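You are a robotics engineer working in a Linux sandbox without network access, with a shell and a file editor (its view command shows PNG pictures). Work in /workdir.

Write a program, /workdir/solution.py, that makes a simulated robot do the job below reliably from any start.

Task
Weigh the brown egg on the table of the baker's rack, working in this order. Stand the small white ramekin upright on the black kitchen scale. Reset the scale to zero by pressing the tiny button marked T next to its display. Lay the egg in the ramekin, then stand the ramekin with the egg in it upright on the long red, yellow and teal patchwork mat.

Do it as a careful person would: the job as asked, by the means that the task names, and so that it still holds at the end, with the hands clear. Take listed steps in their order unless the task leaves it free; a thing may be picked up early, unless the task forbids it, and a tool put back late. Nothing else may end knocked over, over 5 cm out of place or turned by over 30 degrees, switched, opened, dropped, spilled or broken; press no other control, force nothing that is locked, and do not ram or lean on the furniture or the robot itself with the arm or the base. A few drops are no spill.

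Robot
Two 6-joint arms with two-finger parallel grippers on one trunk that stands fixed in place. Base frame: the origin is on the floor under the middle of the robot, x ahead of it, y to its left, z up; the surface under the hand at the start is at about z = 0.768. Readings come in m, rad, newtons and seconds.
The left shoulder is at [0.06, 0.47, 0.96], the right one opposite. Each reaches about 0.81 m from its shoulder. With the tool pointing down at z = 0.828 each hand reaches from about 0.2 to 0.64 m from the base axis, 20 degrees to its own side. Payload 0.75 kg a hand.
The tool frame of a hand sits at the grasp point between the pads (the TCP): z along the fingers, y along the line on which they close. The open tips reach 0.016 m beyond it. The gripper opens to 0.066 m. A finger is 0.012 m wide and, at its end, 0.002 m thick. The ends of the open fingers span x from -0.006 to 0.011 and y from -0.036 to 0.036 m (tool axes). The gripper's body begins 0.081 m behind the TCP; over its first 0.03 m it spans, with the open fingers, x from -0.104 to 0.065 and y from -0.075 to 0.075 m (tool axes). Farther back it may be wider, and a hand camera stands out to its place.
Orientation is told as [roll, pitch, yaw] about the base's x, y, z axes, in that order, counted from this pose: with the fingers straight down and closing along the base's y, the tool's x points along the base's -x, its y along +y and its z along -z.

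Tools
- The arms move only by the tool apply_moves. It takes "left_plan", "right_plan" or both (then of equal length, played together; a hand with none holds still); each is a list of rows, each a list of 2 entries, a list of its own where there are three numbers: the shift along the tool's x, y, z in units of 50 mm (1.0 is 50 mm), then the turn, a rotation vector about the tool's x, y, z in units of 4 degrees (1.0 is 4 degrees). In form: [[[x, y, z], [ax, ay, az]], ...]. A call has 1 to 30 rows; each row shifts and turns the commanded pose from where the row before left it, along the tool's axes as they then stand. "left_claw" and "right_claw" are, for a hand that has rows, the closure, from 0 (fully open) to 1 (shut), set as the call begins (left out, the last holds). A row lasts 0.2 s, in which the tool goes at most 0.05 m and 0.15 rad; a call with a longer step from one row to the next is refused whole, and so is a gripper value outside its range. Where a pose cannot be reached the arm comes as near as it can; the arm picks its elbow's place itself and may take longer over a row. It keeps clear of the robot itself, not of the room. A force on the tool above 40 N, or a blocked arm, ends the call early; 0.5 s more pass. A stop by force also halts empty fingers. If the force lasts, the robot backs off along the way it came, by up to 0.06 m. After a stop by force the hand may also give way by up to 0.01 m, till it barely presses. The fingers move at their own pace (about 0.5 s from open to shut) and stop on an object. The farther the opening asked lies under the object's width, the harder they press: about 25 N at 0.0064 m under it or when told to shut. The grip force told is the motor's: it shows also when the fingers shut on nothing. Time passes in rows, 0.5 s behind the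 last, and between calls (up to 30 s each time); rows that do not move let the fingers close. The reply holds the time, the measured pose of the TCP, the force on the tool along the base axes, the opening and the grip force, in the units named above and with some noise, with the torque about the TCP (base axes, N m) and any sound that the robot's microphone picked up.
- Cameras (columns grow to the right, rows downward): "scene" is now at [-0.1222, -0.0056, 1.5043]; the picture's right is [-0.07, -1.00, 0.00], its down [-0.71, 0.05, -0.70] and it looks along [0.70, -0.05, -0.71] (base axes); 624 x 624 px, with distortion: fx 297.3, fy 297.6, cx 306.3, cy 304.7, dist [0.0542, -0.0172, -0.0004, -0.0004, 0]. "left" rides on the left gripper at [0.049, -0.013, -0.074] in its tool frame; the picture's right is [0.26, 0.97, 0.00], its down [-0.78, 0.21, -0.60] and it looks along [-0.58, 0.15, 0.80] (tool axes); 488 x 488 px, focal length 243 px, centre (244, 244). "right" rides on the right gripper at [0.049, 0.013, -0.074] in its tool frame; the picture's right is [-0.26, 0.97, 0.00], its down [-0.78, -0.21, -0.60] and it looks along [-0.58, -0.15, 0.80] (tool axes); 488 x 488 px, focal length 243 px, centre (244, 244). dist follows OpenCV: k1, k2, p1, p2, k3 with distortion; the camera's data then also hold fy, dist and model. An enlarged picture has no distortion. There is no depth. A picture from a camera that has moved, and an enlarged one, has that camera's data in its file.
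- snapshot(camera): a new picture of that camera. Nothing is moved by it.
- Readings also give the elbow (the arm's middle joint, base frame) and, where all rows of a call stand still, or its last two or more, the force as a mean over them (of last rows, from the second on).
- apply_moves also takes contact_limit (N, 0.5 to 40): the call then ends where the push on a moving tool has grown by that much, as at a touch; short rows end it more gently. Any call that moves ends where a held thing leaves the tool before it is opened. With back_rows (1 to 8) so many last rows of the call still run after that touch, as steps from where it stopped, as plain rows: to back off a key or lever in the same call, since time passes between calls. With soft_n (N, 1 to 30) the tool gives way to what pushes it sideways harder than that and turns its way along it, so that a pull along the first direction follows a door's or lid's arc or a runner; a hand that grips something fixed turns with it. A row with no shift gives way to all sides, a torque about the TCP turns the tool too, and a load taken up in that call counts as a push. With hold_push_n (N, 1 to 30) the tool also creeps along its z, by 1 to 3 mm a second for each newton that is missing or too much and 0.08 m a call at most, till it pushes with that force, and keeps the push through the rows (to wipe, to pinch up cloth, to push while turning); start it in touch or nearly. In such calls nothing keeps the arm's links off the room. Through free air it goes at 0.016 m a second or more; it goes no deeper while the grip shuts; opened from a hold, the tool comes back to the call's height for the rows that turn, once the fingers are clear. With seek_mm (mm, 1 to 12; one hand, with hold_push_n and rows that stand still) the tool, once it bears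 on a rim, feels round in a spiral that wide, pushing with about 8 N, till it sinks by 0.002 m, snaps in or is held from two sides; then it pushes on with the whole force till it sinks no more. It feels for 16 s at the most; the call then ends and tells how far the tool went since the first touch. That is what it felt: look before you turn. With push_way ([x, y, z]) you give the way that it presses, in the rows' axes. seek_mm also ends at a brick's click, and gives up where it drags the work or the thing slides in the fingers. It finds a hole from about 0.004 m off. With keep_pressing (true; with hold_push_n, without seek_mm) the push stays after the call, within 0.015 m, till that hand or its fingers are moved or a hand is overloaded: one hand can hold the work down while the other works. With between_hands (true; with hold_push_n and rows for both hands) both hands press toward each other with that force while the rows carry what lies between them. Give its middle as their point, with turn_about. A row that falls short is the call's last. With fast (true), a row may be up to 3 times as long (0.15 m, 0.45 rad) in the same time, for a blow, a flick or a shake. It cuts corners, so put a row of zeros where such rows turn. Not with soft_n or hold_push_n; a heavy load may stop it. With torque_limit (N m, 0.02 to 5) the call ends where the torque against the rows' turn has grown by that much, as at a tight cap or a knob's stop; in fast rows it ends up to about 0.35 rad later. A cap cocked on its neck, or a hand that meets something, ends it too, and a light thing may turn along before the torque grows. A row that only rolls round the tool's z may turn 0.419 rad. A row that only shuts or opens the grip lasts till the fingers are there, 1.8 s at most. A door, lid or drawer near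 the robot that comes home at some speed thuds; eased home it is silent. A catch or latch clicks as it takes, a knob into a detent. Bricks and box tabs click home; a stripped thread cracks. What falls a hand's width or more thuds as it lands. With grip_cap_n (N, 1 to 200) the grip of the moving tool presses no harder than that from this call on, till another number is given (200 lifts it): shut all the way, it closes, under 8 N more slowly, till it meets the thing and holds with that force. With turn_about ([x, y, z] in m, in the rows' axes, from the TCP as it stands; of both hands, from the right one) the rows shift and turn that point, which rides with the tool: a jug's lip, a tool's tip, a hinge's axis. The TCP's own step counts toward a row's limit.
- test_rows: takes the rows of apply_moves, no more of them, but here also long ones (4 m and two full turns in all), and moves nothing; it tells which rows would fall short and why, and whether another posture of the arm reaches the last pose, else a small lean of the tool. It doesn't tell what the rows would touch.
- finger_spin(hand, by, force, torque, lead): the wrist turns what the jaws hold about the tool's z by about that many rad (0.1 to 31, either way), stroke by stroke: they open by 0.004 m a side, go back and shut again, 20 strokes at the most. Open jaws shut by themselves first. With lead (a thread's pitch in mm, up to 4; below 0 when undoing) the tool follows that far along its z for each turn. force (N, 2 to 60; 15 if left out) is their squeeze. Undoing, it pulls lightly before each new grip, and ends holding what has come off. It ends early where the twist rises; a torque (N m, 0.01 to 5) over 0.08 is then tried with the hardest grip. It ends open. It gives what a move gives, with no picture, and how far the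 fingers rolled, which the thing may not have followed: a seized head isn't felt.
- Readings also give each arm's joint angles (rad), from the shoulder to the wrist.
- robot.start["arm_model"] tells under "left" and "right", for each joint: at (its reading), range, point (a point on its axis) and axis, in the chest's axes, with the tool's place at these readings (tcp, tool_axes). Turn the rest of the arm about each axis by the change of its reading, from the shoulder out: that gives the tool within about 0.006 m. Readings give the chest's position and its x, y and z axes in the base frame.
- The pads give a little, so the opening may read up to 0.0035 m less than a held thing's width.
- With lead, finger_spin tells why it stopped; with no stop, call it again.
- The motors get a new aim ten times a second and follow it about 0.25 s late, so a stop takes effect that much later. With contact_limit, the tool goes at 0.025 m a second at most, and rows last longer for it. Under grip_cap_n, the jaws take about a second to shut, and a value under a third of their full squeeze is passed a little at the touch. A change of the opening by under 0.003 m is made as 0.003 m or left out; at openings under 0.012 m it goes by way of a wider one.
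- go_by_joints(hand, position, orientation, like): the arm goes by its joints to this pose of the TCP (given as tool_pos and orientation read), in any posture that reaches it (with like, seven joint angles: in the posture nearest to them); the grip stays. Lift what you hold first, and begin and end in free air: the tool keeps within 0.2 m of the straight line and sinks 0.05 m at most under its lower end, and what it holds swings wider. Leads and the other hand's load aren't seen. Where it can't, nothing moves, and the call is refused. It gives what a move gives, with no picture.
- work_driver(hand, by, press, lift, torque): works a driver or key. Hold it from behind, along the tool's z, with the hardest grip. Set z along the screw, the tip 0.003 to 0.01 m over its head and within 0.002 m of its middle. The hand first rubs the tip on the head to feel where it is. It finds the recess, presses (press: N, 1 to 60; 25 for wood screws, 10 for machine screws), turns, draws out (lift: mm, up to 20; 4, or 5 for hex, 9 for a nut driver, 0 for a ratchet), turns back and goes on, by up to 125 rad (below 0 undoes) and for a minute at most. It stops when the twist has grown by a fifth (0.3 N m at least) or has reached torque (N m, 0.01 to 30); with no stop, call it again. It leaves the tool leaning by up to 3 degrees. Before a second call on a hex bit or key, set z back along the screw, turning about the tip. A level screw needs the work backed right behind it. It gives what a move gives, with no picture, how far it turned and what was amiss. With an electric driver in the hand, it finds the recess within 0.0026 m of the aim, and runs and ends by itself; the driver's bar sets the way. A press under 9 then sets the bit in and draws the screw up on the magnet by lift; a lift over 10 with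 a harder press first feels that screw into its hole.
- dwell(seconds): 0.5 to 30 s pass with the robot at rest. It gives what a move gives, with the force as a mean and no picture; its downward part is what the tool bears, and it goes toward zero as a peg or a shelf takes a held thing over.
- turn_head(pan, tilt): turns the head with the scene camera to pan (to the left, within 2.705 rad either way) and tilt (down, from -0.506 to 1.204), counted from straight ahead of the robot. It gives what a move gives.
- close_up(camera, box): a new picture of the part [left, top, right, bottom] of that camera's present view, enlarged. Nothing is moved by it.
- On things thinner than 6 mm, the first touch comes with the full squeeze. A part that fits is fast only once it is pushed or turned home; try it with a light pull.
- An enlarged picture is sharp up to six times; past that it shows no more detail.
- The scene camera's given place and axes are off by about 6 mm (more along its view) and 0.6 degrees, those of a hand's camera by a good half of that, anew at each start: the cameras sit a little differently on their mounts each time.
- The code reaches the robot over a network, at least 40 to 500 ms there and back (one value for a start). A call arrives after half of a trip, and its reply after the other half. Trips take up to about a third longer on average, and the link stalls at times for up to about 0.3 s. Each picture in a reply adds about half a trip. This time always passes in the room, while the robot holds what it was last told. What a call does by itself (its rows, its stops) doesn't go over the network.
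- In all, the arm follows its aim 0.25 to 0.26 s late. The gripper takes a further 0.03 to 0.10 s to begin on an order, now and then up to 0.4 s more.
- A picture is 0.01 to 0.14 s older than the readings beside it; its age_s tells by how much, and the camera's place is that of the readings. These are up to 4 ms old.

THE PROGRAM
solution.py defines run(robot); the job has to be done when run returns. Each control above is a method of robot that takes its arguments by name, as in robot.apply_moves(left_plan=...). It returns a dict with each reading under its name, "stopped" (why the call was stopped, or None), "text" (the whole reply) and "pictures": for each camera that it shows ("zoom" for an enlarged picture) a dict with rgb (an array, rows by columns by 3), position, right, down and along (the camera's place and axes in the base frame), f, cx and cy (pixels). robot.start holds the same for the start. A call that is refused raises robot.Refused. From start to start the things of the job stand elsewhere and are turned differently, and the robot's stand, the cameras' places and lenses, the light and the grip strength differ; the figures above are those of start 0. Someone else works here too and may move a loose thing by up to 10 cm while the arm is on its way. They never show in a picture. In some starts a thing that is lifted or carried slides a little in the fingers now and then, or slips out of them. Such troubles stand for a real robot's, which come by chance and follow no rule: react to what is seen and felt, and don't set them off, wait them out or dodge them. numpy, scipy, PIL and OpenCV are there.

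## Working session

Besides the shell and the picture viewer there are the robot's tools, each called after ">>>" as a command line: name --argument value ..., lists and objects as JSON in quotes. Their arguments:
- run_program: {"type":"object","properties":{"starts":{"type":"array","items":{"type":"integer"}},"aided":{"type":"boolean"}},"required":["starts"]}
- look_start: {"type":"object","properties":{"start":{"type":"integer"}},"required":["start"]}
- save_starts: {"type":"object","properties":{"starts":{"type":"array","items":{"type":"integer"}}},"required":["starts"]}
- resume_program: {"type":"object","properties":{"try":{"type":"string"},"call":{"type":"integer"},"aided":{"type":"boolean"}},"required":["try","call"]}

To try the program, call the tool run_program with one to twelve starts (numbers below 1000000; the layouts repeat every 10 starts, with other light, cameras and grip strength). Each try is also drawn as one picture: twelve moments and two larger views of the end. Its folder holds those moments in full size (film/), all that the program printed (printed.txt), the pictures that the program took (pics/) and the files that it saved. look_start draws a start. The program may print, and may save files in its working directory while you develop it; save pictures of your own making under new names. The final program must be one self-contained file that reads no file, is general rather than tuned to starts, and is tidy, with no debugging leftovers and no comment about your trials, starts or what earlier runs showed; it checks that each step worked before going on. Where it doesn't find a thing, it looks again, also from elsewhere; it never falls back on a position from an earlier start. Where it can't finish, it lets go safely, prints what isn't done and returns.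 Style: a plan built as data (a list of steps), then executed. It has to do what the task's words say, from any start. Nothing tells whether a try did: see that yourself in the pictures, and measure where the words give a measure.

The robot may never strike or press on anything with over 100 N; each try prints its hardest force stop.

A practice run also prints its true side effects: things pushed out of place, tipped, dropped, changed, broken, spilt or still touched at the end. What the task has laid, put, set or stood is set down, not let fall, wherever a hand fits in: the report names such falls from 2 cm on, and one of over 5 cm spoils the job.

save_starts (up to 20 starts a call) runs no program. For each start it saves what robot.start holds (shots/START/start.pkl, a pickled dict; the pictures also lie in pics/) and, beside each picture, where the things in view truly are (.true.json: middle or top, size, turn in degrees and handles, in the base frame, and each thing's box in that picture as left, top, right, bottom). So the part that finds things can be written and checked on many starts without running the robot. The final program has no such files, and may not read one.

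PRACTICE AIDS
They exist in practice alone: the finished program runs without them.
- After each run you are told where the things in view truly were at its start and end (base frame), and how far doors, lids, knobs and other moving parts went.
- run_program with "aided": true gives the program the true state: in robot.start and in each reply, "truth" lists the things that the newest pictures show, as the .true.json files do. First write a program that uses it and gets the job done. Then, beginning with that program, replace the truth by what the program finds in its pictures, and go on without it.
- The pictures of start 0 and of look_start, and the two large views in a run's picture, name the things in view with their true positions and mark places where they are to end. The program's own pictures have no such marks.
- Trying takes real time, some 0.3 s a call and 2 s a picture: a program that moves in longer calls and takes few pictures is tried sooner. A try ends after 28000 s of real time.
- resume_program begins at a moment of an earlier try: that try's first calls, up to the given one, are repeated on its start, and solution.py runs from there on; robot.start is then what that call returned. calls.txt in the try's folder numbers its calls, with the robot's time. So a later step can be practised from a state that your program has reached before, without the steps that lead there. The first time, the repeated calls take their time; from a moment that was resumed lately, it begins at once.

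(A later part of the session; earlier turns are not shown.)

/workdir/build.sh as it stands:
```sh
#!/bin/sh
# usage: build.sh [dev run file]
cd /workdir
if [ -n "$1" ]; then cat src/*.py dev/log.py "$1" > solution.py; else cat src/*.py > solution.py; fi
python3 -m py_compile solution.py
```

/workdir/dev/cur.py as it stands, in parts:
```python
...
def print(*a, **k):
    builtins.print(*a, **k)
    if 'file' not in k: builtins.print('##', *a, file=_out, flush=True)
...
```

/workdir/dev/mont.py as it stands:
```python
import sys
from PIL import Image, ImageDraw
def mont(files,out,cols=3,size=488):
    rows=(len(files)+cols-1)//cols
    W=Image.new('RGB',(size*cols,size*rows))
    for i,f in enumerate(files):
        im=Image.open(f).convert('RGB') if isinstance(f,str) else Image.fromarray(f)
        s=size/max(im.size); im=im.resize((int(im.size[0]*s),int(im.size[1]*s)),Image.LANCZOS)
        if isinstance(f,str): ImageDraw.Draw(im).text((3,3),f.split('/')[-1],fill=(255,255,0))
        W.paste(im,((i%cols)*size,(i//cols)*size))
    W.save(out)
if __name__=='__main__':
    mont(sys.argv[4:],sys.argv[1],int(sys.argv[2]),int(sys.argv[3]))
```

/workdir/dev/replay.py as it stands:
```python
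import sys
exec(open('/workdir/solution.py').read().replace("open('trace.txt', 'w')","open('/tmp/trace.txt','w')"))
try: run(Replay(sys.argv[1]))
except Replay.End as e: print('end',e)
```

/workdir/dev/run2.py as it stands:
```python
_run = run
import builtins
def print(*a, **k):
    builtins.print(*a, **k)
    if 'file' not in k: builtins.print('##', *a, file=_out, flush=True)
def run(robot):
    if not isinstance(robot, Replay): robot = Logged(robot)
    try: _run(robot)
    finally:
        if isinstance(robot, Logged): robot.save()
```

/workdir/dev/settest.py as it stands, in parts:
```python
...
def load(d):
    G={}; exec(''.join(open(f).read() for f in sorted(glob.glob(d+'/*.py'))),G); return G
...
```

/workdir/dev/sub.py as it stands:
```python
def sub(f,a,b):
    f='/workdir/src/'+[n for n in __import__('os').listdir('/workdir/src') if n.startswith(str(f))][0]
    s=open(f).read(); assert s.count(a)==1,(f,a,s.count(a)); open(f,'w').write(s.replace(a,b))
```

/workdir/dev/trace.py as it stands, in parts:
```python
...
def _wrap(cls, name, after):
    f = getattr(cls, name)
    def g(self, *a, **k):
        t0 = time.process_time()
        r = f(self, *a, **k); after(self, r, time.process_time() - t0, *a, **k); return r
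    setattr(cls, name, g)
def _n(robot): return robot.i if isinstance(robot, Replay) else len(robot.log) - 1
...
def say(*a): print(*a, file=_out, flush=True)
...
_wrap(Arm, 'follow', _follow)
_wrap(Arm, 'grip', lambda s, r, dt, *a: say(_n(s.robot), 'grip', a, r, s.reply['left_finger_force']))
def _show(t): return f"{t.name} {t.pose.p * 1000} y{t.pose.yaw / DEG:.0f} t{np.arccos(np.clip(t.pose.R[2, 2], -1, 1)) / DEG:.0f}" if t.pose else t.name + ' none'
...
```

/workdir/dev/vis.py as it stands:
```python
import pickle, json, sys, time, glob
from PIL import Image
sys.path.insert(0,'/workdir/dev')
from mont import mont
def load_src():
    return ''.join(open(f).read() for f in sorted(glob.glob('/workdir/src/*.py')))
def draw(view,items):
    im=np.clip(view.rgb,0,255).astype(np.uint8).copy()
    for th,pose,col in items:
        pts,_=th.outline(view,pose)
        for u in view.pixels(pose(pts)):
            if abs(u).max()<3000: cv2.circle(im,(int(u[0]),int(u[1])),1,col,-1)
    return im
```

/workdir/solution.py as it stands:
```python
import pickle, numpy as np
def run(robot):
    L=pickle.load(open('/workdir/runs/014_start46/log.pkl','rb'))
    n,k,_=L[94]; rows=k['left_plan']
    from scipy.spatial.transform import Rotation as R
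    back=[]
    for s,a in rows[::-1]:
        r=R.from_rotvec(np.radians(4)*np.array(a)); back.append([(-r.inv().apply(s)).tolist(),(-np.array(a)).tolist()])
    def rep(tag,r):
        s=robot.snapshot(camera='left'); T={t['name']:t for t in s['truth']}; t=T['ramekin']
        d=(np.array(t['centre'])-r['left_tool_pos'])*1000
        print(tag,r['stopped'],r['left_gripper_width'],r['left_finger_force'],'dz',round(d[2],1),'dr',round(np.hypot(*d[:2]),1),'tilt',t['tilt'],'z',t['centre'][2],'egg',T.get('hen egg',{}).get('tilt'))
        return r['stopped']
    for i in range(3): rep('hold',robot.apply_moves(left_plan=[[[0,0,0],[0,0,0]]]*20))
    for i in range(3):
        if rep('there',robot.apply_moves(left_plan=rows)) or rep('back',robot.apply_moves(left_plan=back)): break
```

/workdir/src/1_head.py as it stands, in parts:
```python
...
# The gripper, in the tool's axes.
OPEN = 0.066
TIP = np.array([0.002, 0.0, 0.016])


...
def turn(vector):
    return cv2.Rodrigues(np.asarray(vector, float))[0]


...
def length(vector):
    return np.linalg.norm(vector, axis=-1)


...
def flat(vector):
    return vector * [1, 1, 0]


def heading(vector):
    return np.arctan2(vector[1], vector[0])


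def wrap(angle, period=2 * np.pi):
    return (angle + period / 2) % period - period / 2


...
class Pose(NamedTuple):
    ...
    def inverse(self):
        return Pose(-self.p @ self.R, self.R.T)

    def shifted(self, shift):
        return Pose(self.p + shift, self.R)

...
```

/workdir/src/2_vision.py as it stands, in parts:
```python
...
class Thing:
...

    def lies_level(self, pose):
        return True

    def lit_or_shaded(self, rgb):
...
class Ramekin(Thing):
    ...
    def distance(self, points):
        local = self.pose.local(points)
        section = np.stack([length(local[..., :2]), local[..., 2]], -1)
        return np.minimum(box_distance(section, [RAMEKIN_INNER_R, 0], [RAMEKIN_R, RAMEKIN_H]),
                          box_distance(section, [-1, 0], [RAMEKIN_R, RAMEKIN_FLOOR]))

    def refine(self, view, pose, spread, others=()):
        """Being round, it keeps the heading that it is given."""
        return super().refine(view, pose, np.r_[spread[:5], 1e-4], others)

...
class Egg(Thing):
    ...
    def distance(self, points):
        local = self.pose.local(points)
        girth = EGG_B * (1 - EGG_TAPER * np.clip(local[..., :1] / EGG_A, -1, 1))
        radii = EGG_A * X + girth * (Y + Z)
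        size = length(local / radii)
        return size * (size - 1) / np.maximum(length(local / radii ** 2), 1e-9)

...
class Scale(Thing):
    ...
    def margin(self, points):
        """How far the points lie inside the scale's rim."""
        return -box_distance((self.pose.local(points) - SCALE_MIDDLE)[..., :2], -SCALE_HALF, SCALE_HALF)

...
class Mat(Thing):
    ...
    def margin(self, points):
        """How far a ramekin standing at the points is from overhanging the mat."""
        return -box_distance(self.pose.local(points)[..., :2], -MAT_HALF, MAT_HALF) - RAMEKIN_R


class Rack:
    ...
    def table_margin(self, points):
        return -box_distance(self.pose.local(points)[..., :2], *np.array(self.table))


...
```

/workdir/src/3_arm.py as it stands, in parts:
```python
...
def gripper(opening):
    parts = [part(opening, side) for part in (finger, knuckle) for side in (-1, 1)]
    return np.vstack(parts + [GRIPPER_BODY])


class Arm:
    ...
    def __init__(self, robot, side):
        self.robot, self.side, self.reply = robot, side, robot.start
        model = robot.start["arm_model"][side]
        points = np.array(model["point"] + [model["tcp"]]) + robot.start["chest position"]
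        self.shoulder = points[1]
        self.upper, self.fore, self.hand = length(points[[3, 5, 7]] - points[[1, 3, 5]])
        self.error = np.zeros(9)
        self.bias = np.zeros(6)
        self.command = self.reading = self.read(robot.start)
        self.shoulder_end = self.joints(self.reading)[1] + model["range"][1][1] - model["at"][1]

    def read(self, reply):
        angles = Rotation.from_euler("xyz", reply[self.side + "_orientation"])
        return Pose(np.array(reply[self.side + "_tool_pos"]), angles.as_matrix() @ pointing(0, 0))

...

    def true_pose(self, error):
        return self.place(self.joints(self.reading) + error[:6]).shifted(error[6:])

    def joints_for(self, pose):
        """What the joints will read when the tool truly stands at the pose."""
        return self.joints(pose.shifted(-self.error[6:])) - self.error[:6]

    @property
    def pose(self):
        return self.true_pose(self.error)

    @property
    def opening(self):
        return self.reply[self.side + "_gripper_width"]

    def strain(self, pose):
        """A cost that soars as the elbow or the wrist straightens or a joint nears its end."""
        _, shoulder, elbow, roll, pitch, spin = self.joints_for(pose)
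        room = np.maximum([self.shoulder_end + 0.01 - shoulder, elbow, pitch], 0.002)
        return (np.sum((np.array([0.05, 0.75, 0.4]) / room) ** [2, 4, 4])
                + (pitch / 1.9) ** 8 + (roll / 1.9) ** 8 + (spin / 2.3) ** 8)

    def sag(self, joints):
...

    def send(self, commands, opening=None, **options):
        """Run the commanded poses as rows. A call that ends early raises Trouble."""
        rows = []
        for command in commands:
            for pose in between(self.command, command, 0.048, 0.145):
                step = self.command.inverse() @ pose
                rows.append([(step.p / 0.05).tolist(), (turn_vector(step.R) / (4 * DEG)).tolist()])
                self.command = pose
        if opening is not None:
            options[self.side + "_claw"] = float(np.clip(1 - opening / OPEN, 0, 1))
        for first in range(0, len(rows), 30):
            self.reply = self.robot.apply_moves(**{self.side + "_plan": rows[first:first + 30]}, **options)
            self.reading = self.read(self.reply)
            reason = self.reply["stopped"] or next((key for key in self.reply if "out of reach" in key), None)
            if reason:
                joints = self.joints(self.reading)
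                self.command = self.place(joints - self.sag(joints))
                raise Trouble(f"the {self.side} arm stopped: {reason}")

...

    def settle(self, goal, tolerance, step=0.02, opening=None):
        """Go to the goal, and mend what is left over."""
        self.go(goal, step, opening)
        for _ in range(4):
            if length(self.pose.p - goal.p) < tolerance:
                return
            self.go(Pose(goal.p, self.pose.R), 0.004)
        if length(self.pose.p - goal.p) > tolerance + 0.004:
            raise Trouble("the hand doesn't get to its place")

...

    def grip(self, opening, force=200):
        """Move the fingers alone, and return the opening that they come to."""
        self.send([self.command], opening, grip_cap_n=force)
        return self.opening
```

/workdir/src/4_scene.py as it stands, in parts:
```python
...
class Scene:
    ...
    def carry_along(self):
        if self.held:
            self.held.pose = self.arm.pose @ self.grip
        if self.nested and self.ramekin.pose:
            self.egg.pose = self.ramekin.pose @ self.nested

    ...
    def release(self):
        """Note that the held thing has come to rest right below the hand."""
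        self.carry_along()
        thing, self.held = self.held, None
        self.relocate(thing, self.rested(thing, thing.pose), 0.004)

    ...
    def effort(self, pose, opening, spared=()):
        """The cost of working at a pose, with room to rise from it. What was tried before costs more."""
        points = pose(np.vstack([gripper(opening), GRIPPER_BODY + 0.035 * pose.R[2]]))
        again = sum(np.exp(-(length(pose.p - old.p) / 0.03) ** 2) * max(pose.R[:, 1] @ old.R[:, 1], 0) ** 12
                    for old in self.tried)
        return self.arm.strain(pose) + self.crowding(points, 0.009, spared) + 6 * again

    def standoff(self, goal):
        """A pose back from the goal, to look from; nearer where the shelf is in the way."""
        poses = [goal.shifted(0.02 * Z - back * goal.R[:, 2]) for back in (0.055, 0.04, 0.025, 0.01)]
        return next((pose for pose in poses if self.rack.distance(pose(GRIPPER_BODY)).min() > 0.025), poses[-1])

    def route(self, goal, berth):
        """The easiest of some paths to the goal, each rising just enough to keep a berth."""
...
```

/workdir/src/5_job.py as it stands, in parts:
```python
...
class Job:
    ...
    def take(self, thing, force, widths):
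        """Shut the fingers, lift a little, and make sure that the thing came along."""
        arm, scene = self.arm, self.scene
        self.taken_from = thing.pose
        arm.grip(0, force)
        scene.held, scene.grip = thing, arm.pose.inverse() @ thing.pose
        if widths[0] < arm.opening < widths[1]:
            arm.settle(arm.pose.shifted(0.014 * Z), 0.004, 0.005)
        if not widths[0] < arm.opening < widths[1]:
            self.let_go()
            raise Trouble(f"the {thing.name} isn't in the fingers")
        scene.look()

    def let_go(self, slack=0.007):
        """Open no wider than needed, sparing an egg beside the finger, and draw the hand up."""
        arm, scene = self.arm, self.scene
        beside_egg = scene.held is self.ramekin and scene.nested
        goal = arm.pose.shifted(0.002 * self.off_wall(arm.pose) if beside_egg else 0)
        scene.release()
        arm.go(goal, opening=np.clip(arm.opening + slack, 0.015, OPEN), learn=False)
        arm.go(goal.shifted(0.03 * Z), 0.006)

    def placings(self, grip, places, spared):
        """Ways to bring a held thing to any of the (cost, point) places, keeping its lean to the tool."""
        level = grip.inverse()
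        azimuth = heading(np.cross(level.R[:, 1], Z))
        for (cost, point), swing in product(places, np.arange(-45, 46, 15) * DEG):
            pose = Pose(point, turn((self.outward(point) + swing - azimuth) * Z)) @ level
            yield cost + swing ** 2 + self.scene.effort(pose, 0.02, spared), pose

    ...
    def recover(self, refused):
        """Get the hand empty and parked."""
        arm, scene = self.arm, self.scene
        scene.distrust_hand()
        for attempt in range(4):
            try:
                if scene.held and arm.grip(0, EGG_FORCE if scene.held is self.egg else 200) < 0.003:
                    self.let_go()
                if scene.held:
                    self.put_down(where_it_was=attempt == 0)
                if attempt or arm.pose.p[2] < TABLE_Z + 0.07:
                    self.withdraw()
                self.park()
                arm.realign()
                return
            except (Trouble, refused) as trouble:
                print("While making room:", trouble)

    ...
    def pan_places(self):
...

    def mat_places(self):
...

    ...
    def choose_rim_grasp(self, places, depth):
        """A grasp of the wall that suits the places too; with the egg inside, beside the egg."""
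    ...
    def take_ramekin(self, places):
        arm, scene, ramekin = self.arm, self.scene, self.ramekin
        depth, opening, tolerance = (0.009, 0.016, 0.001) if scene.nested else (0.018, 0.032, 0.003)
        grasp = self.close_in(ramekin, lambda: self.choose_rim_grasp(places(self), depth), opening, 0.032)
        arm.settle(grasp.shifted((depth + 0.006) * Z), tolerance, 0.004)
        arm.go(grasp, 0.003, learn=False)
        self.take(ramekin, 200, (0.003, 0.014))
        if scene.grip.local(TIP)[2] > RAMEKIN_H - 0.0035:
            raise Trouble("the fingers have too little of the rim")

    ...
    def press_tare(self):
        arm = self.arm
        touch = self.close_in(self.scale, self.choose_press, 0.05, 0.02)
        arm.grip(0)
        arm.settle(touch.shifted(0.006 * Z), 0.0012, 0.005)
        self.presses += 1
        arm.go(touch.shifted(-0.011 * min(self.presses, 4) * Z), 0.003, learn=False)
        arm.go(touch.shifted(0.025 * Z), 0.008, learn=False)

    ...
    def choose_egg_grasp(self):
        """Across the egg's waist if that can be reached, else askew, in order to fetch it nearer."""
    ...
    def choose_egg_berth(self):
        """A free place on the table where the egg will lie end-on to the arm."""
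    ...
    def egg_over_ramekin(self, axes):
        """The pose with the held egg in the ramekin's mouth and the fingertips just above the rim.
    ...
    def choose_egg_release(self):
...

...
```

```bash
cd /workdir; python3 - <<'E'
exec(open('dev/sub.py').read())
sub(2,'''    def lies_level(self, pose):
        return pose.lean < 8 * DEG
''','''    @property
    def yaws(self):
        """Being round, it keeps the heading that it had, and so does an egg in it."""
        return [self.pose.yaw if self.pose else 0.0]

    def lies_level(self, pose):
        return pose.lean < 8 * DEG
''')
sub(2,'''        """Being round, it keeps the heading that it is given."""
''','')
sub(3,'''        self.bias = np.zeros(6)
        self.command''','''        self.bias = np.zeros(6)
        self.squeeze = FULL_SQUEEZE
        self.command''')
sub(1,'''OPEN = 0.066
''','''OPEN = 0.066
FULL_SQUEEZE = 200
''')
sub(3,'''opening=None, **options):''','''opening=None):''')
sub(3,'''        if opening is not None:
''','''        options = {"grip_cap_n": self.squeeze}
        if opening is not None:
''')
sub(3,'''    def grip(self, opening, force=200):
        """Move the fingers alone, and return the opening that they come to."""
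        self.send([self.command], opening, grip_cap_n=force)
''','''    def shut(self):
        """Shut the fingers, and return the opening that they come to."""
        self.send([self.command], 0)
''')
sub(5,'''        arm.grip(0, force)
''','''        arm.squeeze = force
        arm.shut()
''')
sub(5,'''        arm.go(goal.shifted(0.03 * Z), 0.006)
''','''        arm.squeeze = FULL_SQUEEZE
        arm.go(goal.shifted(0.03 * Z), 0.006)
''')
sub(5,'''arm.grip(0, EGG_FORCE if scene.held is self.egg else 200) < 0.003''','''arm.shut() < 0.003''')
sub(5,'''self.take(ramekin, 200,''','''self.take(ramekin, FULL_SQUEEZE,''')
sub(5,'''        arm.grip(0)
''','''        arm.shut()
''')
sub(4,'''        points = pose(np.vstack([gripper(opening), GRIPPER_BODY + 0.035 * pose.R[2]]))
''','''        points = pose(np.vstack([gripper(opening), GRIPPER_BODY + 0.025 * pose.R[2] - 0.025 * Z]))
''')
sub(4,'''        poses = [goal.shifted(0.02 * Z - back * goal.R[:, 2]) for back in (0.055, 0.04, 0.025, 0.01)]
''','''        poses = [goal.shifted(0.025 * Z - back * goal.R[:, 2]) for back in (0.05, 0.04, 0.03, 0.025)]
''')
s=open('dev/trace.py').read()
s=s.replace("_wrap(Arm, 'grip', lambda s, r, dt, *a: say(_n(s.robot), 'grip', a, r,","_wrap(Arm, 'shut', lambda s, r, dt, *a: say(_n(s.robot), 'grip', s.squeeze, r,")
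open('dev/trace.py','w').write(s)
E
cat > dev/plancheck.py <<'E'
exec(open('/workdir/dev/vis.py').read()); exec(load_src())
np.set_printoptions(suppress=True,linewidth=200,precision=2)
_ch=cheapest
def cheapest(o,w):
    o=list(o); global last; last=min(c for c,_ in o); return _ch(o,w)
def d(job,p): return f"c{last:.0f} az{heading(np.cross(p.R[:,1],Z))/DEG:.0f} t{np.arcsin(p.R[:,2]@np.cross(p.R[:,1],Z))/DEG:.0f}"
def goto(job,g,berth=None):
    job.scene.route(g,0.011 if job.scene.held else 0.02); job.arm.reading=g; job.scene.carry_along()
def hold(job,t,g): job.arm.reading=g; job.scene.held=t; job.scene.grip=g.inverse()@t.pose; job.arm.reading=g.shifted(.014*Z); job.scene.carry_along()
def drop(job,g): job.arm.reading=g; job.scene.release(); job.arm.reading=g.shifted(.03*Z)
SEED,MOVE=int(sys.argv[1]),float(sys.argv[2]); rng=np.random.default_rng(SEED)
for s in [int(a) for a in sys.argv[3:]]:
    class R: start=pickle.load(open(f'/workdir/shots/{s}/start.pkl','rb'))
    T={t['name']:t for t in json.load(open(f'/workdir/shots/{s}/pics/000_scene.true.json'))['things']}
    job=Job(R); sc=job.scene; c=np.array(T['kitchen scale']['centre']); off=flat(c-[.52,.26,0])
    sc.scale.pose=Pose(c+[-.0865,0,.009]); sc.mat.pose=Pose(np.array([.481,-.183,.775])+off,turn(np.pi/2*Z)); sc.rack.pose=Pose(np.array([.586,.045,.77])+off)
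    for _ in range(1000):
        a=rng.uniform(0,7,2); r=MOVE*rng.uniform(.4,1,2)
        pr=np.array(T['ramekin']['centre'])-.017*Z+r[0]*turn(a[0]*Z)@X; pe=np.array(T['hen egg']['centre'])+r[1]*turn(a[1]*Z)@X
        if not MOVE or all(sc.scale.margin(p)<-m and sc.mat.margin(p)+RAMEKIN_R<-m and sc.rack.distance(p+.02*Z)>m+.01 and sc.rack.table_margin(p)>m for p,m in((pr,.04),(pe,.03))) and length(pr-pe)>.08: break
    sc.ramekin.pose=Pose(pr); sc.egg.pose=Pose(pe,turn((T['hen egg']['yaw']*DEG+(rng.normal()*.3 if MOVE else 0))*Z))
    out=[f'{s} R{pr[:2]} E{pe[:2]} y{sc.egg.pose.yaw/DEG:.0f} d{length(flat(pe-job.arm.shoulder)):.2f}']; job.arm.reading=PARKING['left']; job.arm.reply=dict(job.arm.reply)
    try:
        g=job.choose_rim_grasp(job.pan_places(),.018); out+=['ram',d(job,g)]; goto(job,sc.standoff(g)); hold(job,sc.ramekin,g)
        g=cheapest(job.placings(sc.grip,job.pan_places(),[]),'pan'); goto(job,g.shifted(.014*Z)); drop(job,g); goto(job,PARKING['left'])
        for _ in range(3):
            g=job.choose_egg_grasp(); skew=wrap(heading(np.cross(g.R[:,1],Z))-sc.egg.pose.yaw,np.pi)/DEG; out+=['| egg',d(job,g),f'sk{skew:.0f}']
            goto(job,sc.standoff(g)); hold(job,sc.egg,g)
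            if abs(skew)<25: break
            g=job.choose_egg_berth(); out+=['berth',d(job,g)]; goto(job,g.shifted(.012*Z)); drop(job,g)
        g=job.choose_egg_release(); out+=['| rel',d(job,g)]; g=job.egg_over_ramekin(g.R); goto(job,g.shifted(.032*Z)); drop(job,g); goto(job,PARKING['left'])
        g=job.choose_rim_grasp(job.mat_places(),.009); out+=['| ram2',d(job,g)]; goto(job,sc.standoff(g)); hold(job,sc.ramekin,g)
        g=cheapest(job.placings(sc.grip,job.mat_places(),[]),'mat'); out+=['mat',d(job,g)]; goto(job,g.shifted(.014*Z)); drop(job,g); goto(job,PARKING['left'])
    except Trouble as e: out+=['FAIL',str(e),f'{last:.0f}']
    print(*out,flush=True)
E
(python3 dev/plancheck.py 0 0 0 1 2 3 4 5 6 7 8 9 > /tmp/o1 & python3 dev/plancheck.py 1 .1 0 1 2 3 4 5 6 7 8 9 3 4 5 6 8 9 6 9 > /tmp/o2; wait); cat /tmp/o1 /tmp/o2
```

```text
0 R[0.51 0.1 ] E[0.59 0.12] y-16 d0.64 ram c1 az-50 t15 | egg c4 az-8 t45 sk8 | rel c1 az-24 t5 | ram2 c8 az6 t25 mat c1 az-64 t25
1 R[0.36 0.02] E[ 0.49 -0.01] y-14 d0.64 ram c1 az-66 t10 | egg c3 az-14 t50 sk0 | rel c1 az-36 t10 | ram2 c10 az14 t35 mat c2 az-73 t35
2 R[0.36 0.01] E[0.49 0.01] y-23 d0.63 ram c1 az-67 t10 | egg c4 az-23 t45 sk0 | rel c1 az-21 t5 | ram2 c10 az-66 t35 mat c2 az-43 t35
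3 R[0.41 0.07] E[0.57 0.05] y-59 d0.66 ram c1 az-49 t10 | egg c4 az-67 t45 sk-8 | rel c1 az-16 t5 | ram2 c8 az-51 t25 mat c2 az-40 t25
4 R[0.47 0.06] E[0.6  0.05] y-169 d0.69 ram c1 az-55 t15 | egg c24 az-71 t45 sk-82 berth c4 az-112 t30 | egg c5 az-22 t45 sk7 | rel c1 az-29 t5 | ram2 c9 az-59 t35 mat c2 az-37 t35
5 R[0.36 0.01] E[0.6  0.01] y-33 d0.71 ram c1 az-67 t10 | egg c5 az-33 t45 sk0 | rel c1 az-24 t5 | ram2 c9 az-69 t30 mat c2 az-46 t30
6 R[0.38 0.01] E[0.65 0.01] y-153 d0.75 ram c1 az-65 t10 | egg c42 az-48 t58 sk-75 berth c5 az-112 t43 | egg c5 az-29 t45 sk7 | rel c1 az-21 t5 | ram2 c10 az-6 t35 mat c2 az-73 t35
7 R[0.36 0.12] E[0.46 0.12] y-36 d0.53 ram c1 az-49 t5 | egg c6 az-44 t5 sk-7 | rel c4 az4 t45 | ram2 c7 az14 t15 mat c1 az-67 t15
8 R[0.46 0.07] E[0.62 0.08] y8 d0.69 ram c1 az-55 t15 | egg c8 az1 t55 sk-8 | rel c0 az-29 t10 | ram2 c10 az-69 t35 mat c2 az-37 t35
9 R[0.41 0.07] E[0.69 0.09] y-98 d0.74 ram c1 az-48 t10 | egg c28 az-8 t58 sk-90 berth c5 az30 t42 | egg c5 az-68 t45 sk-8 | rel c1 az-29 t5 | ram2 c10 az-59 t35 mat c2 az-37 t35
0 R[0.45 0.12] E[0.66 0.12] y-55 d0.70 ram c1 az-42 t10 | egg c4 az-55 t45 sk0 | rel c1 az-24 t5 | ram2 c8 az16 t25 mat c1 az-64 t25
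1 R[0.4  0.01] E[0.53 0.  ] y-1 d0.66 ram c1 az-64 t15 | egg c4 az-1 t55 sk0 | rel c0 az-36 t10 | ram2 c10 az14 t35 mat c2 az-73 t35
2 R[0.4  0.03] E[0.54 0.03] y-47 d0.65 ram c1 az-62 t10 | egg c7 az-47 t35 sk0 | rel c4 az-21 t5 | ram2 c10 az14 t35 mat c2 az-73 t35
3 R[0.45 0.08] E[0.62 0.08] y-77 d0.68 ram c1 az-55 t10 | egg c5 az-69 t45 sk8 | rel c1 az-16 t5 | ram2 c8 az19 t25 mat c2 az-70 t25
4 R[0.53 0.06] E[0.65 0.09] y-165 d0.71 ram c2 az-61 t20 | egg c9 az-7 t50 sk-23 | rel c1 az-29 t5 | ram2 c10 az21 t35 mat c2 az-67 t35
5 R[0.32 0.02] E[0.58 0.07] y-44 d0.66 ram c1 az-70 t5 | egg c5 az-52 t40 sk-7 | rel c2 az-24 t5 | ram2 c9 az-59 t30 mat c2 az-46 t30
6 R[0.44 0.02] E[0.68 0.07] y-109 d0.74 ram c1 az-60 t15 | egg c29 az-19 t50 sk-90 berth c6 az9 t50 | egg c4 az-81 t45 sk0 | rel c1 az-21 t5 | ram2 c10 az-66 t35 mat c2 az-43 t35
7 R[0.41 0.13] E[0.55 0.1 ] y-31 d0.61 ram c1 az-44 t5 | egg c7 az-31 t35 sk0 | rel c4 az-26 t5 | ram2 c8 az4 t15 mat c1 az-67 t15
8 R[0.41 0.08] E[0.71 0.09] y0 d0.75 ram c1 az-48 t10 | egg c21 az-15 t58 sk-15 | rel c0 az-29 t10 | ram2 c9 az-59 t35 mat c2 az-37 t35
9 R[0.48 0.06] E[0.73 0.15] y-85 d0.74 ram c1 az-54 t15 | egg c38 az-18 t50 sk68 berth c4 az10 t50 | egg c5 az-65 t45 sk-8 | rel c1 az-29 t5 | ram2 c10 az-59 t35 mat c2 az-37 t35
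3 R[0.48 0.05] E[0.67 0.06] y-90 d0.73 ram c1 az-65 t15 | egg c30 az-23 t50 sk68 berth c4 az11 t50 | egg c6 az-56 t35 sk0 | rel c4 az-16 t5 | ram2 c8 az-51 t25 mat c2 az-40 t25
4 R[0.52 0.07] E[0.69 0.09] y-176 d0.73 ram c1 az-51 t20 | egg c9 az-11 t55 sk-15 | rel c0 az-29 t10 | ram2 c10 az11 t35 mat c2 az-67 t35
5 R[0.4  0.01] E[0.66 0.02] y-47 d0.75 ram c1 az-63 t10 | egg c10 az-47 t55 sk0 | rel c0 az-39 t10 | ram2 c9 az11 t30 mat c2 az-76 t30
6 R[0.44 0.01] E[0.61 0.01] y176 d0.71 ram c1 az-60 t15 | egg c8 az-19 t55 sk-15 | rel c0 az-36 t10 | ram2 c10 az4 t35 mat c2 az-73 t35
8 R[0.52 0.05] E[0.7  0.06] y-20 d0.76 ram c2 az-62 t20 | egg c50 az-27 t60 sk-7 | rel c0 az-29 t15 | ram2 c10 az-69 t35 mat c2 az-37 t35
9 R[0.51 0.06] E[0.75 0.14] y-122 d0.76 ram c1 az-52 t20 | egg c67 az-32 t60 sk-90 berth c6 az18 t45 | egg c4 az-72 t45 sk0 | rel c1 az-29 t5 | ram2 c10 az21 t35 mat c2 az-67 t35
6 R[ 0.43 -0.  ] E[0.61 0.06] y-176 d0.68 ram c1 az-72 t15 | egg c5 az-4 t45 sk-7 | rel c1 az-21 t5 | ram2 c10 az4 t35 mat c2 az-73 t35
9 R[0.5  0.07] E[0.63 0.04] y-125 d0.72 ram c1 az-63 t15 | egg c32 az-57 t45 sk68 berth c3 az10 t45 | egg c5 az-65 t45 sk-8 | rel c1 az-29 t5 | ram2 c10 az-59 t35 mat c2 az-37 t35
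```

```bash
cd /workdir; cat dev/trace.py dev/run2.py > dev/cur.py; ./build.sh dev/cur.py; python3 dev/replay.py runs/014_start47
```

```text
Next: stand the ramekin on the scale
Trouble: the hand doesn't get to its place
end 27 apply_moves
```

>>> run_program --starts '[50,53,54,55,56,59]' --aided true

```text
start 50: the program ran to its end; ended at 203 s after 102 calls; force stops 0; side effects: none; picture: runs/018_start50/film.png
truly, at the start (base frame, m): ramekin middle [0.506, 0.101, 0.787], turned -1.0 degrees; kitchen scale pan top [0.538, 0.26, 0.788], turned -90.0 degrees; kitchen scale tare button middle [0.434, 0.205, 0.789], slid to -0.0 (shut 0.0, open 0.002); hen egg middle [0.595, 0.117, 0.791], turned -16.0 degrees; quilted table mat middle [0.481, -0.182, 0.773], its own corners [[0.553, -0.424, 0.773], [0.551, 0.053, 0.773], [0.413, 0.058, 0.773], [0.414, -0.419, 0.773]], 100% lying open; kitchen scale middle [0.52, 0.26, 0.779], turned -90.0 degrees; bread box door middle [0.614, -0.165, 0.882], turned to -0.0 degrees (shut 0.0, open 92.0); blue canning jar middle [0.665, -0.2, 1.181], turned 90.0 degrees
truly, at the end (base frame, m): ramekin middle [0.474, -0.02, 0.793], turned 38.0 degrees; kitchen scale pan top [0.538, 0.26, 0.788], turned -90.0 degrees; hen egg middle [0.475, -0.019, 0.806], turned -10.0 degrees; quilted table mat middle [0.481, -0.182, 0.773], its own corners [[0.553, -0.424, 0.773], [0.551, 0.053, 0.773], [0.413, 0.058, 0.773], [0.414, -0.419, 0.773]], 100% lying open; kitchen scale middle [0.52, 0.26, 0.779], turned -90.0 degrees
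truly, parts that move: kitchen scale tare button slides from 0 (shut) to 2 (open) mm: -0 at the start, -0 to 2 on the way, -0 at the end; bread box door turns from 0 (shut) to 92 (open) degrees: -0 at the start, -0 to -0 on the way, -0 at the end; microwave start button slides from 0 (shut) to 2 (open) mm: -0 at the start, -0 to -0 on the way, -0 at the end; microwave stop button slides from 0 (shut) to 2 (open) mm: -0 at the start, -0 to -0 on the way, -0 at the end
Next: stand the ramekin on the scale
Next: reset the scale to zero
Next: lay the egg in the ramekin
Next: stand the ramekin with the egg on the mat
Trouble: the ramekin isn't in the fingers
Next: stand the ramekin with the egg on the mat
All steps are done.

start 53: the program ran to its end; ended at 179 s after 90 calls; force stops 0; side effects: none; picture: runs/018_start53/film.png
truly, at the start (base frame, m): ramekin middle [0.408, 0.065, 0.787], turned 20.0 degrees; kitchen scale pan top [0.488, 0.21, 0.788], turned -90.0 degrees; kitchen scale tare button middle [0.384, 0.155, 0.789], slid to -0.0 (shut 0.0, open 0.002); hen egg middle [0.568, 0.052, 0.791], turned -59.0 degrees; quilted table mat middle [0.431, -0.232, 0.773], its own corners [[0.503, -0.474, 0.773], [0.501, 0.003, 0.773], [0.363, 0.008, 0.773], [0.364, -0.469, 0.773]], 100% lying open; bread box door middle [0.564, -0.215, 0.882], turned to -0.0 degrees (shut 0.0, open 92.0); kitchen scale middle [0.47, 0.21, 0.779], turned -90.0 degrees; blue canning jar middle [0.615, -0.25, 1.181], turned 90.0 degrees; bread box middle [0.689, -0.215, 0.884], turned -90.0 degrees; mug middle [0.752, 0.235, 1.172], turned -165.0 degrees
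truly, at the end (base frame, m): ramekin middle [0.425, -0.071, 0.793], turned 17.0 degrees; kitchen scale pan top [0.488, 0.21, 0.788], turned -90.0 degrees; kitchen scale tare button middle [0.384, 0.155, 0.789], slid to -0.0 (shut 0.0, open 0.002); hen egg middle [0.426, -0.072, 0.807], turned -12.0 degrees; quilted table mat middle [0.431, -0.232, 0.773], its own corners [[0.503, -0.474, 0.773], [0.501, 0.003, 0.773], [0.363, 0.008, 0.773], [0.364, -0.469, 0.773]], 100% lying open; kitchen scale middle [0.47, 0.21, 0.779], turned -90.0 degrees; bread box door middle [0.564, -0.215, 0.882], turned to -0.0 degrees (shut 0.0, open 92.0); microwave stop button middle [0.501, 0.661, 1.068], slid to -0.0 (shut 0.0, open 0.002); microwave start button middle [0.539, 0.633, 1.068], slid to -0.0 (shut 0.0, open 0.002); blue canning jar middle [0.615, -0.25, 1.181], turned 90.0 degrees; microwave timer dial middle [0.512, 0.636, 1.15], turned to 0.0 degrees (shut 0.0, open 270.0)
truly, parts that move: kitchen scale tare button slides from 0 (shut) to 2 (open) mm: -0 at the start, -0 to 2 on the way, -0 at the end; bread box door turns from 0 (shut) to 92 (open) degrees: -0 at the start, -0 to -0 on the way, -0 at the end; microwave stop button slides from 0 (shut) to 2 (open) mm: -0 at the start, -0 to -0 on the way, -0 at the end; microwave start button slides from 0 (shut) to 2 (open) mm: -0 at the start, -0 to -0 on the way, -0 at the end; microwave timer dial turns from 0 (shut) to 270 (open) degrees: 0 at the start, 0 to 0 on the way, 0 at the end
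Next: stand the ramekin on the scale
Next: reset the scale to zero
Next: lay the egg in the ramekin
Next: stand the ramekin with the egg on the mat
All steps are done.

start 54: the program ran to its end; ended at 181 s after 86 calls; force stops 0; side effects: none; picture: runs/018_start54/film.png
truly, at the start (base frame, m): ramekin middle [0.471, 0.06, 0.787], turned 23.0 degrees; kitchen scale pan top [0.538, 0.21, 0.788], turned -90.0 degrees; kitchen scale tare button middle [0.434, 0.155, 0.789], slid to -0.0 (shut 0.0, open 0.002); hen egg middle [0.601, 0.046, 0.791], turned -169.0 degrees; quilted table mat middle [0.481, -0.233, 0.773], its own corners [[0.552, -0.474, 0.773], [0.551, 0.002, 0.773], [0.413, 0.008, 0.773], [0.414, -0.469, 0.773]], 100% lying open; bread box door middle [0.614, -0.215, 0.882], turned to -0.0 degrees (shut 0.0, open 92.0); kitchen scale middle [0.52, 0.21, 0.779], turned -90.0 degrees; blue canning jar middle [0.665, -0.25, 1.181], turned 90.0 degrees
truly, at the end (base frame, m): ramekin middle [0.482, -0.064, 0.793], turned -42.0 degrees; kitchen scale pan top [0.538, 0.21, 0.788], turned -90.0 degrees; kitchen scale tare button middle [0.434, 0.155, 0.789], slid to -0.0 (shut 0.0, open 0.002); hen egg middle [0.483, -0.063, 0.808], turned 90.0 degrees; quilted table mat middle [0.481, -0.233, 0.773], its own corners [[0.552, -0.474, 0.773], [0.551, 0.002, 0.773], [0.413, 0.008, 0.773], [0.414, -0.469, 0.773]], 100% lying open; kitchen scale middle [0.52, 0.21, 0.779], turned -90.0 degrees; bread box door middle [0.614, -0.215, 0.882], turned to -0.0 degrees (shut 0.0, open 92.0)
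truly, parts that move: kitchen scale tare button slides from 0 (shut) to 2 (open) mm: -0 at the start, -0 to 2 on the way, -0 at the end; bread box door turns from 0 (shut) to 92 (open) degrees: -0 at the start, -0 to -0 on the way, -0 at the end
Next: stand the ramekin on the scale
Next: reset the scale to zero
Next: lay the egg in the ramekin
Next: stand the ramekin with the egg on the mat
All steps are done.

start 55: the program ran to its end; ended at 490 s after 256 calls; force stops 0; side effects: none; picture: runs/018_start55/film.png
truly, at the start (base frame, m): ramekin middle [0.358, 0.011, 0.787], turned -65.0 degrees; kitchen scale pan top [0.438, 0.16, 0.788], turned -90.0 degrees; kitchen scale tare button middle [0.334, 0.105, 0.789], slid to -0.0 (shut 0.0, open 0.002); hen egg middle [0.6, 0.011, 0.791], turned -33.0 degrees; quilted table mat middle [0.381, -0.283, 0.773], its own corners [[0.452, -0.524, 0.773], [0.451, -0.048, 0.773], [0.313, -0.042, 0.773], [0.314, -0.519, 0.773]], 100% lying open; kitchen scale middle [0.42, 0.16, 0.779], turned -90.0 degrees; bread box door middle [0.514, -0.265, 0.882], turned to -0.0 degrees (shut 0.0, open 92.0); blue canning jar middle [0.565, -0.3, 1.181], turned 90.0 degrees; bread box middle [0.639, -0.265, 0.884], turned -90.0 degrees; mug middle [0.702, 0.185, 1.172], turned -165.0 degrees; mug middle [0.702, -0.145, 1.172], turned 165.0 degrees; mug middle [0.701, 0.02, 1.172], turned 180.0 degrees; mug middle [0.704, -0.311, 1.172], turned 150.0 degrees
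truly, at the end (base frame, m): ramekin middle [0.467, 0.153, 0.805], turned -53.0 degrees; kitchen scale pan top [0.438, 0.16, 0.788], turned -90.0 degrees; kitchen scale tare button middle [0.334, 0.105, 0.789], slid to -0.0 (shut 0.0, open 0.002); hen egg middle [0.467, 0.152, 0.819], turned -75.0 degrees; quilted table mat middle [0.381, -0.283, 0.773], its own corners [[0.452, -0.524, 0.773], [0.451, -0.048, 0.773], [0.313, -0.042, 0.773], [0.314, -0.519, 0.773]], 100% lying open; kitchen scale middle [0.42, 0.16, 0.779], turned -90.0 degrees; bread box door middle [0.514, -0.265, 0.882], turned to -0.0 degrees (shut 0.0, open 92.0); microwave stop button middle [0.451, 0.611, 1.068], slid to -0.0 (shut 0.0, open 0.002); microwave start button middle [0.489, 0.583, 1.068], slid to -0.0 (shut 0.0, open 0.002); blue canning jar middle [0.565, -0.3, 1.181], turned 90.0 degrees; microwave timer dial middle [0.463, 0.586, 1.15], turned to 0.0 degrees (shut 0.0, open 270.0)
truly, parts that move: kitchen scale tare button slides from 0 (shut) to 2 (open) mm: -0 at the start, -0 to 2 on the way, -0 at the end; bread box door turns from 0 (shut) to 92 (open) degrees: -0 at the start, -0 to -0 on the way, -0 at the end; microwave stop button slides from 0 (shut) to 2 (open) mm: -0 at the start, -0 to -0 on the way, -0 at the end; microwave start button slides from 0 (shut) to 2 (open) mm: -0 at the start, -0 to -0 on the way, -0 at the end; microwave timer dial turns from 0 (shut) to 270 (open) degrees: 0 at the start, 0 to 0 on the way, 0 at the end; air fryer timer dial turns from 0 (shut) to 240 (open) degrees: 0 at the start, 0 to 0 on the way, 0 at the end; microwave door turns from 0 (shut) to 100 (open) degrees: 0 at the start, 0 to 0 on the way, 0 at the end
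Next: stand the ramekin on the scale
Next: reset the scale to zero
Next: lay the egg in the ramekin
Next: stand the ramekin with the egg on the mat
Trouble: the ramekin isn't in the fingers
Next: stand the ramekin with the egg on the mat
Trouble: the fingers have too little of the rim
Next: stand the ramekin with the egg on the mat
Trouble: the ramekin isn't in the fingers
Next: stand the ramekin with the egg on the mat
Trouble: the ramekin isn't in the fingers
Next: stand the ramekin with the egg on the mat
Trouble: the fingers have too little of the rim
Next: stand the ramekin with the egg on the mat
Trouble: the ramekin isn't in the fingers
Next: stand the ramekin with the egg on the mat
Trouble: the fingers have too little of the rim
Next: stand the ramekin with the egg on the mat
Trouble: the ramekin isn't in the fingers
Next: stand the ramekin with the egg on the mat
Trouble: the ramekin isn't in the fingers
Next: stand the ramekin with the egg on the mat
Trouble: the ramekin isn't in the fingers
Not done: stand the ramekin with the egg on the mat

start 56: the program ran to its end; ended at 248 s after 117 calls; force stops 0; side effects: none; picture: runs/018_start56/film.png
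truly, at the start (base frame, m): ramekin middle [0.38, 0.01, 0.787], turned 90.0 degrees; kitchen scale pan top [0.488, 0.16, 0.788], turned -90.0 degrees; kitchen scale tare button middle [0.384, 0.105, 0.789], slid to -0.0 (shut 0.0, open 0.002); hen egg middle [0.653, 0.009, 0.791], turned -153.0 degrees; quilted table mat middle [0.431, -0.283, 0.773], its own corners [[0.502, -0.524, 0.773], [0.501, -0.048, 0.773], [0.363, -0.042, 0.773], [0.364, -0.519, 0.773]], 100% lying open; bread box door middle [0.564, -0.265, 0.882], turned to -0.0 degrees (shut 0.0, open 92.0); kitchen scale middle [0.47, 0.16, 0.779], turned -90.0 degrees; blue canning jar middle [0.615, -0.3, 1.181], turned 90.0 degrees; bread box middle [0.689, -0.265, 0.884], turned -90.0 degrees; mug middle [0.752, -0.145, 1.172], turned 165.0 degrees; mug middle [0.754, -0.311, 1.172], turned 150.0 degrees
truly, at the end (base frame, m): ramekin middle [0.425, -0.112, 0.793], turned 71.0 degrees; kitchen scale pan top [0.488, 0.16, 0.788], turned -90.0 degrees; kitchen scale tare button middle [0.384, 0.105, 0.789], slid to -0.0 (shut 0.0, open 0.002); hen egg middle [0.426, -0.111, 0.807], turned 142.0 degrees; quilted table mat middle [0.431, -0.283, 0.773], its own corners [[0.502, -0.524, 0.773], [0.501, -0.048, 0.773], [0.363, -0.042, 0.773], [0.364, -0.519, 0.773]], 100% lying open; kitchen scale middle [0.47, 0.16, 0.779], turned -90.0 degrees; bread box door middle [0.564, -0.265, 0.882], turned to -0.0 degrees (shut 0.0, open 92.0); microwave stop button middle [0.501, 0.611, 1.068], slid to -0.0 (shut 0.0, open 0.002); microwave start button middle [0.539, 0.583, 1.068], slid to -0.0 (shut 0.0, open 0.002); blue canning jar middle [0.615, -0.3, 1.181], turned 90.0 degrees; microwave timer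 dial middle [0.513, 0.586, 1.15], turned to 0.0 degrees (shut 0.0, open 270.0)
truly, parts that move: kitchen scale tare button slides from 0 (shut) to 2 (open) mm: -0 at the start, -0 to 2 on the way, -0 at the end; bread box door turns from 0 (shut) to 92 (open) degrees: -0 at the start, -0 to -0 on the way, -0 at the end; microwave stop button slides from 0 (shut) to 2 (open) mm: -0 at the start, -0 to -0 on the way, -0 at the end; microwave start button slides from 0 (shut) to 2 (open) mm: -0 at the start, -0 to -0 on the way, -0 at the end; microwave timer dial turns from 0 (shut) to 270 (open) degrees: 0 at the start, 0 to 0 on the way, 0 at the end
Next: stand the ramekin on the scale
Next: reset the scale to zero
Next: lay the egg in the ramekin
Trouble: the left arm stopped: left hand out of reach, approached as far as the arm can
Next: lay the egg in the ramekin
Next: stand the ramekin with the egg on the mat
All steps are done.

start 59: the program ran to its end; ended at 205 s after 106 calls; force stops 0; side effects: none; picture: runs/018_start59/film.png
truly, at the start (base frame, m): ramekin middle [0.413, 0.073, 0.787], turned 7.0 degrees; kitchen scale pan top [0.538, 0.21, 0.788], turned -90.0 degrees; kitchen scale tare button middle [0.434, 0.155, 0.789], slid to -0.0 (shut 0.0, open 0.002); hen egg middle [0.69, 0.09, 0.791], turned -98.0 degrees; quilted table mat middle [0.481, -0.232, 0.773], its own corners [[0.553, -0.474, 0.773], [0.551, 0.003, 0.773], [0.413, 0.008, 0.773], [0.414, -0.469, 0.773]], 100% lying open; bread box door middle [0.614, -0.215, 0.882], turned to -0.0 degrees (shut 0.0, open 92.0); kitchen scale middle [0.52, 0.21, 0.779], turned -90.0 degrees; blue canning jar middle [0.665, -0.25, 1.181], turned 90.0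 degrees
truly, at the end (base frame, m): ramekin middle [0.482, -0.062, 0.793], turned 51.0 degrees; kitchen scale pan top [0.538, 0.21, 0.788], turned -90.0 degrees; kitchen scale tare button middle [0.434, 0.155, 0.789], slid to -0.0 (shut 0.0, open 0.002); hen egg middle [0.481, -0.063, 0.808], turned 168.0 degrees; quilted table mat middle [0.481, -0.232, 0.773], its own corners [[0.553, -0.474, 0.773], [0.551, 0.003, 0.773], [0.413, 0.008, 0.773], [0.414, -0.469, 0.773]], 100% lying open; kitchen scale middle [0.52, 0.21, 0.779], turned -90.0 degrees; bread box door middle [0.614, -0.215, 0.882], turned to -0.0 degrees (shut 0.0, open 92.0); microwave stop button middle [0.551, 0.661, 1.068], slid to -0.0 (shut 0.0, open 0.002); microwave start button middle [0.589, 0.633, 1.068], slid to -0.0 (shut 0.0, open 0.002)
truly, parts that move: kitchen scale tare button slides from 0 (shut) to 2 (open) mm: -0 at the start, -0 to 2 on the way, -0 at the end; bread box door turns from 0 (shut) to 92 (open) degrees: -0 at the start, -0 to -0 on the way, -0 at the end; microwave stop button slides from 0 (shut) to 2 (open) mm: -0 at the start, -0 to -0 on the way, -0 at the end; microwave start button slides from 0 (shut) to 2 (open) mm: -0 at the start, -0 to -0 on the way, -0 at the end; microwave timer dial turns from 0 (shut) to 270 (open) degrees: 0 at the start, 0 to 0 on the way, 0 at the end
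Next: stand the ramekin on the scale
Next: reset the scale to zero
Next: lay the egg in the ramekin
Next: stand the ramekin with the egg on the mat
All steps are done.
```

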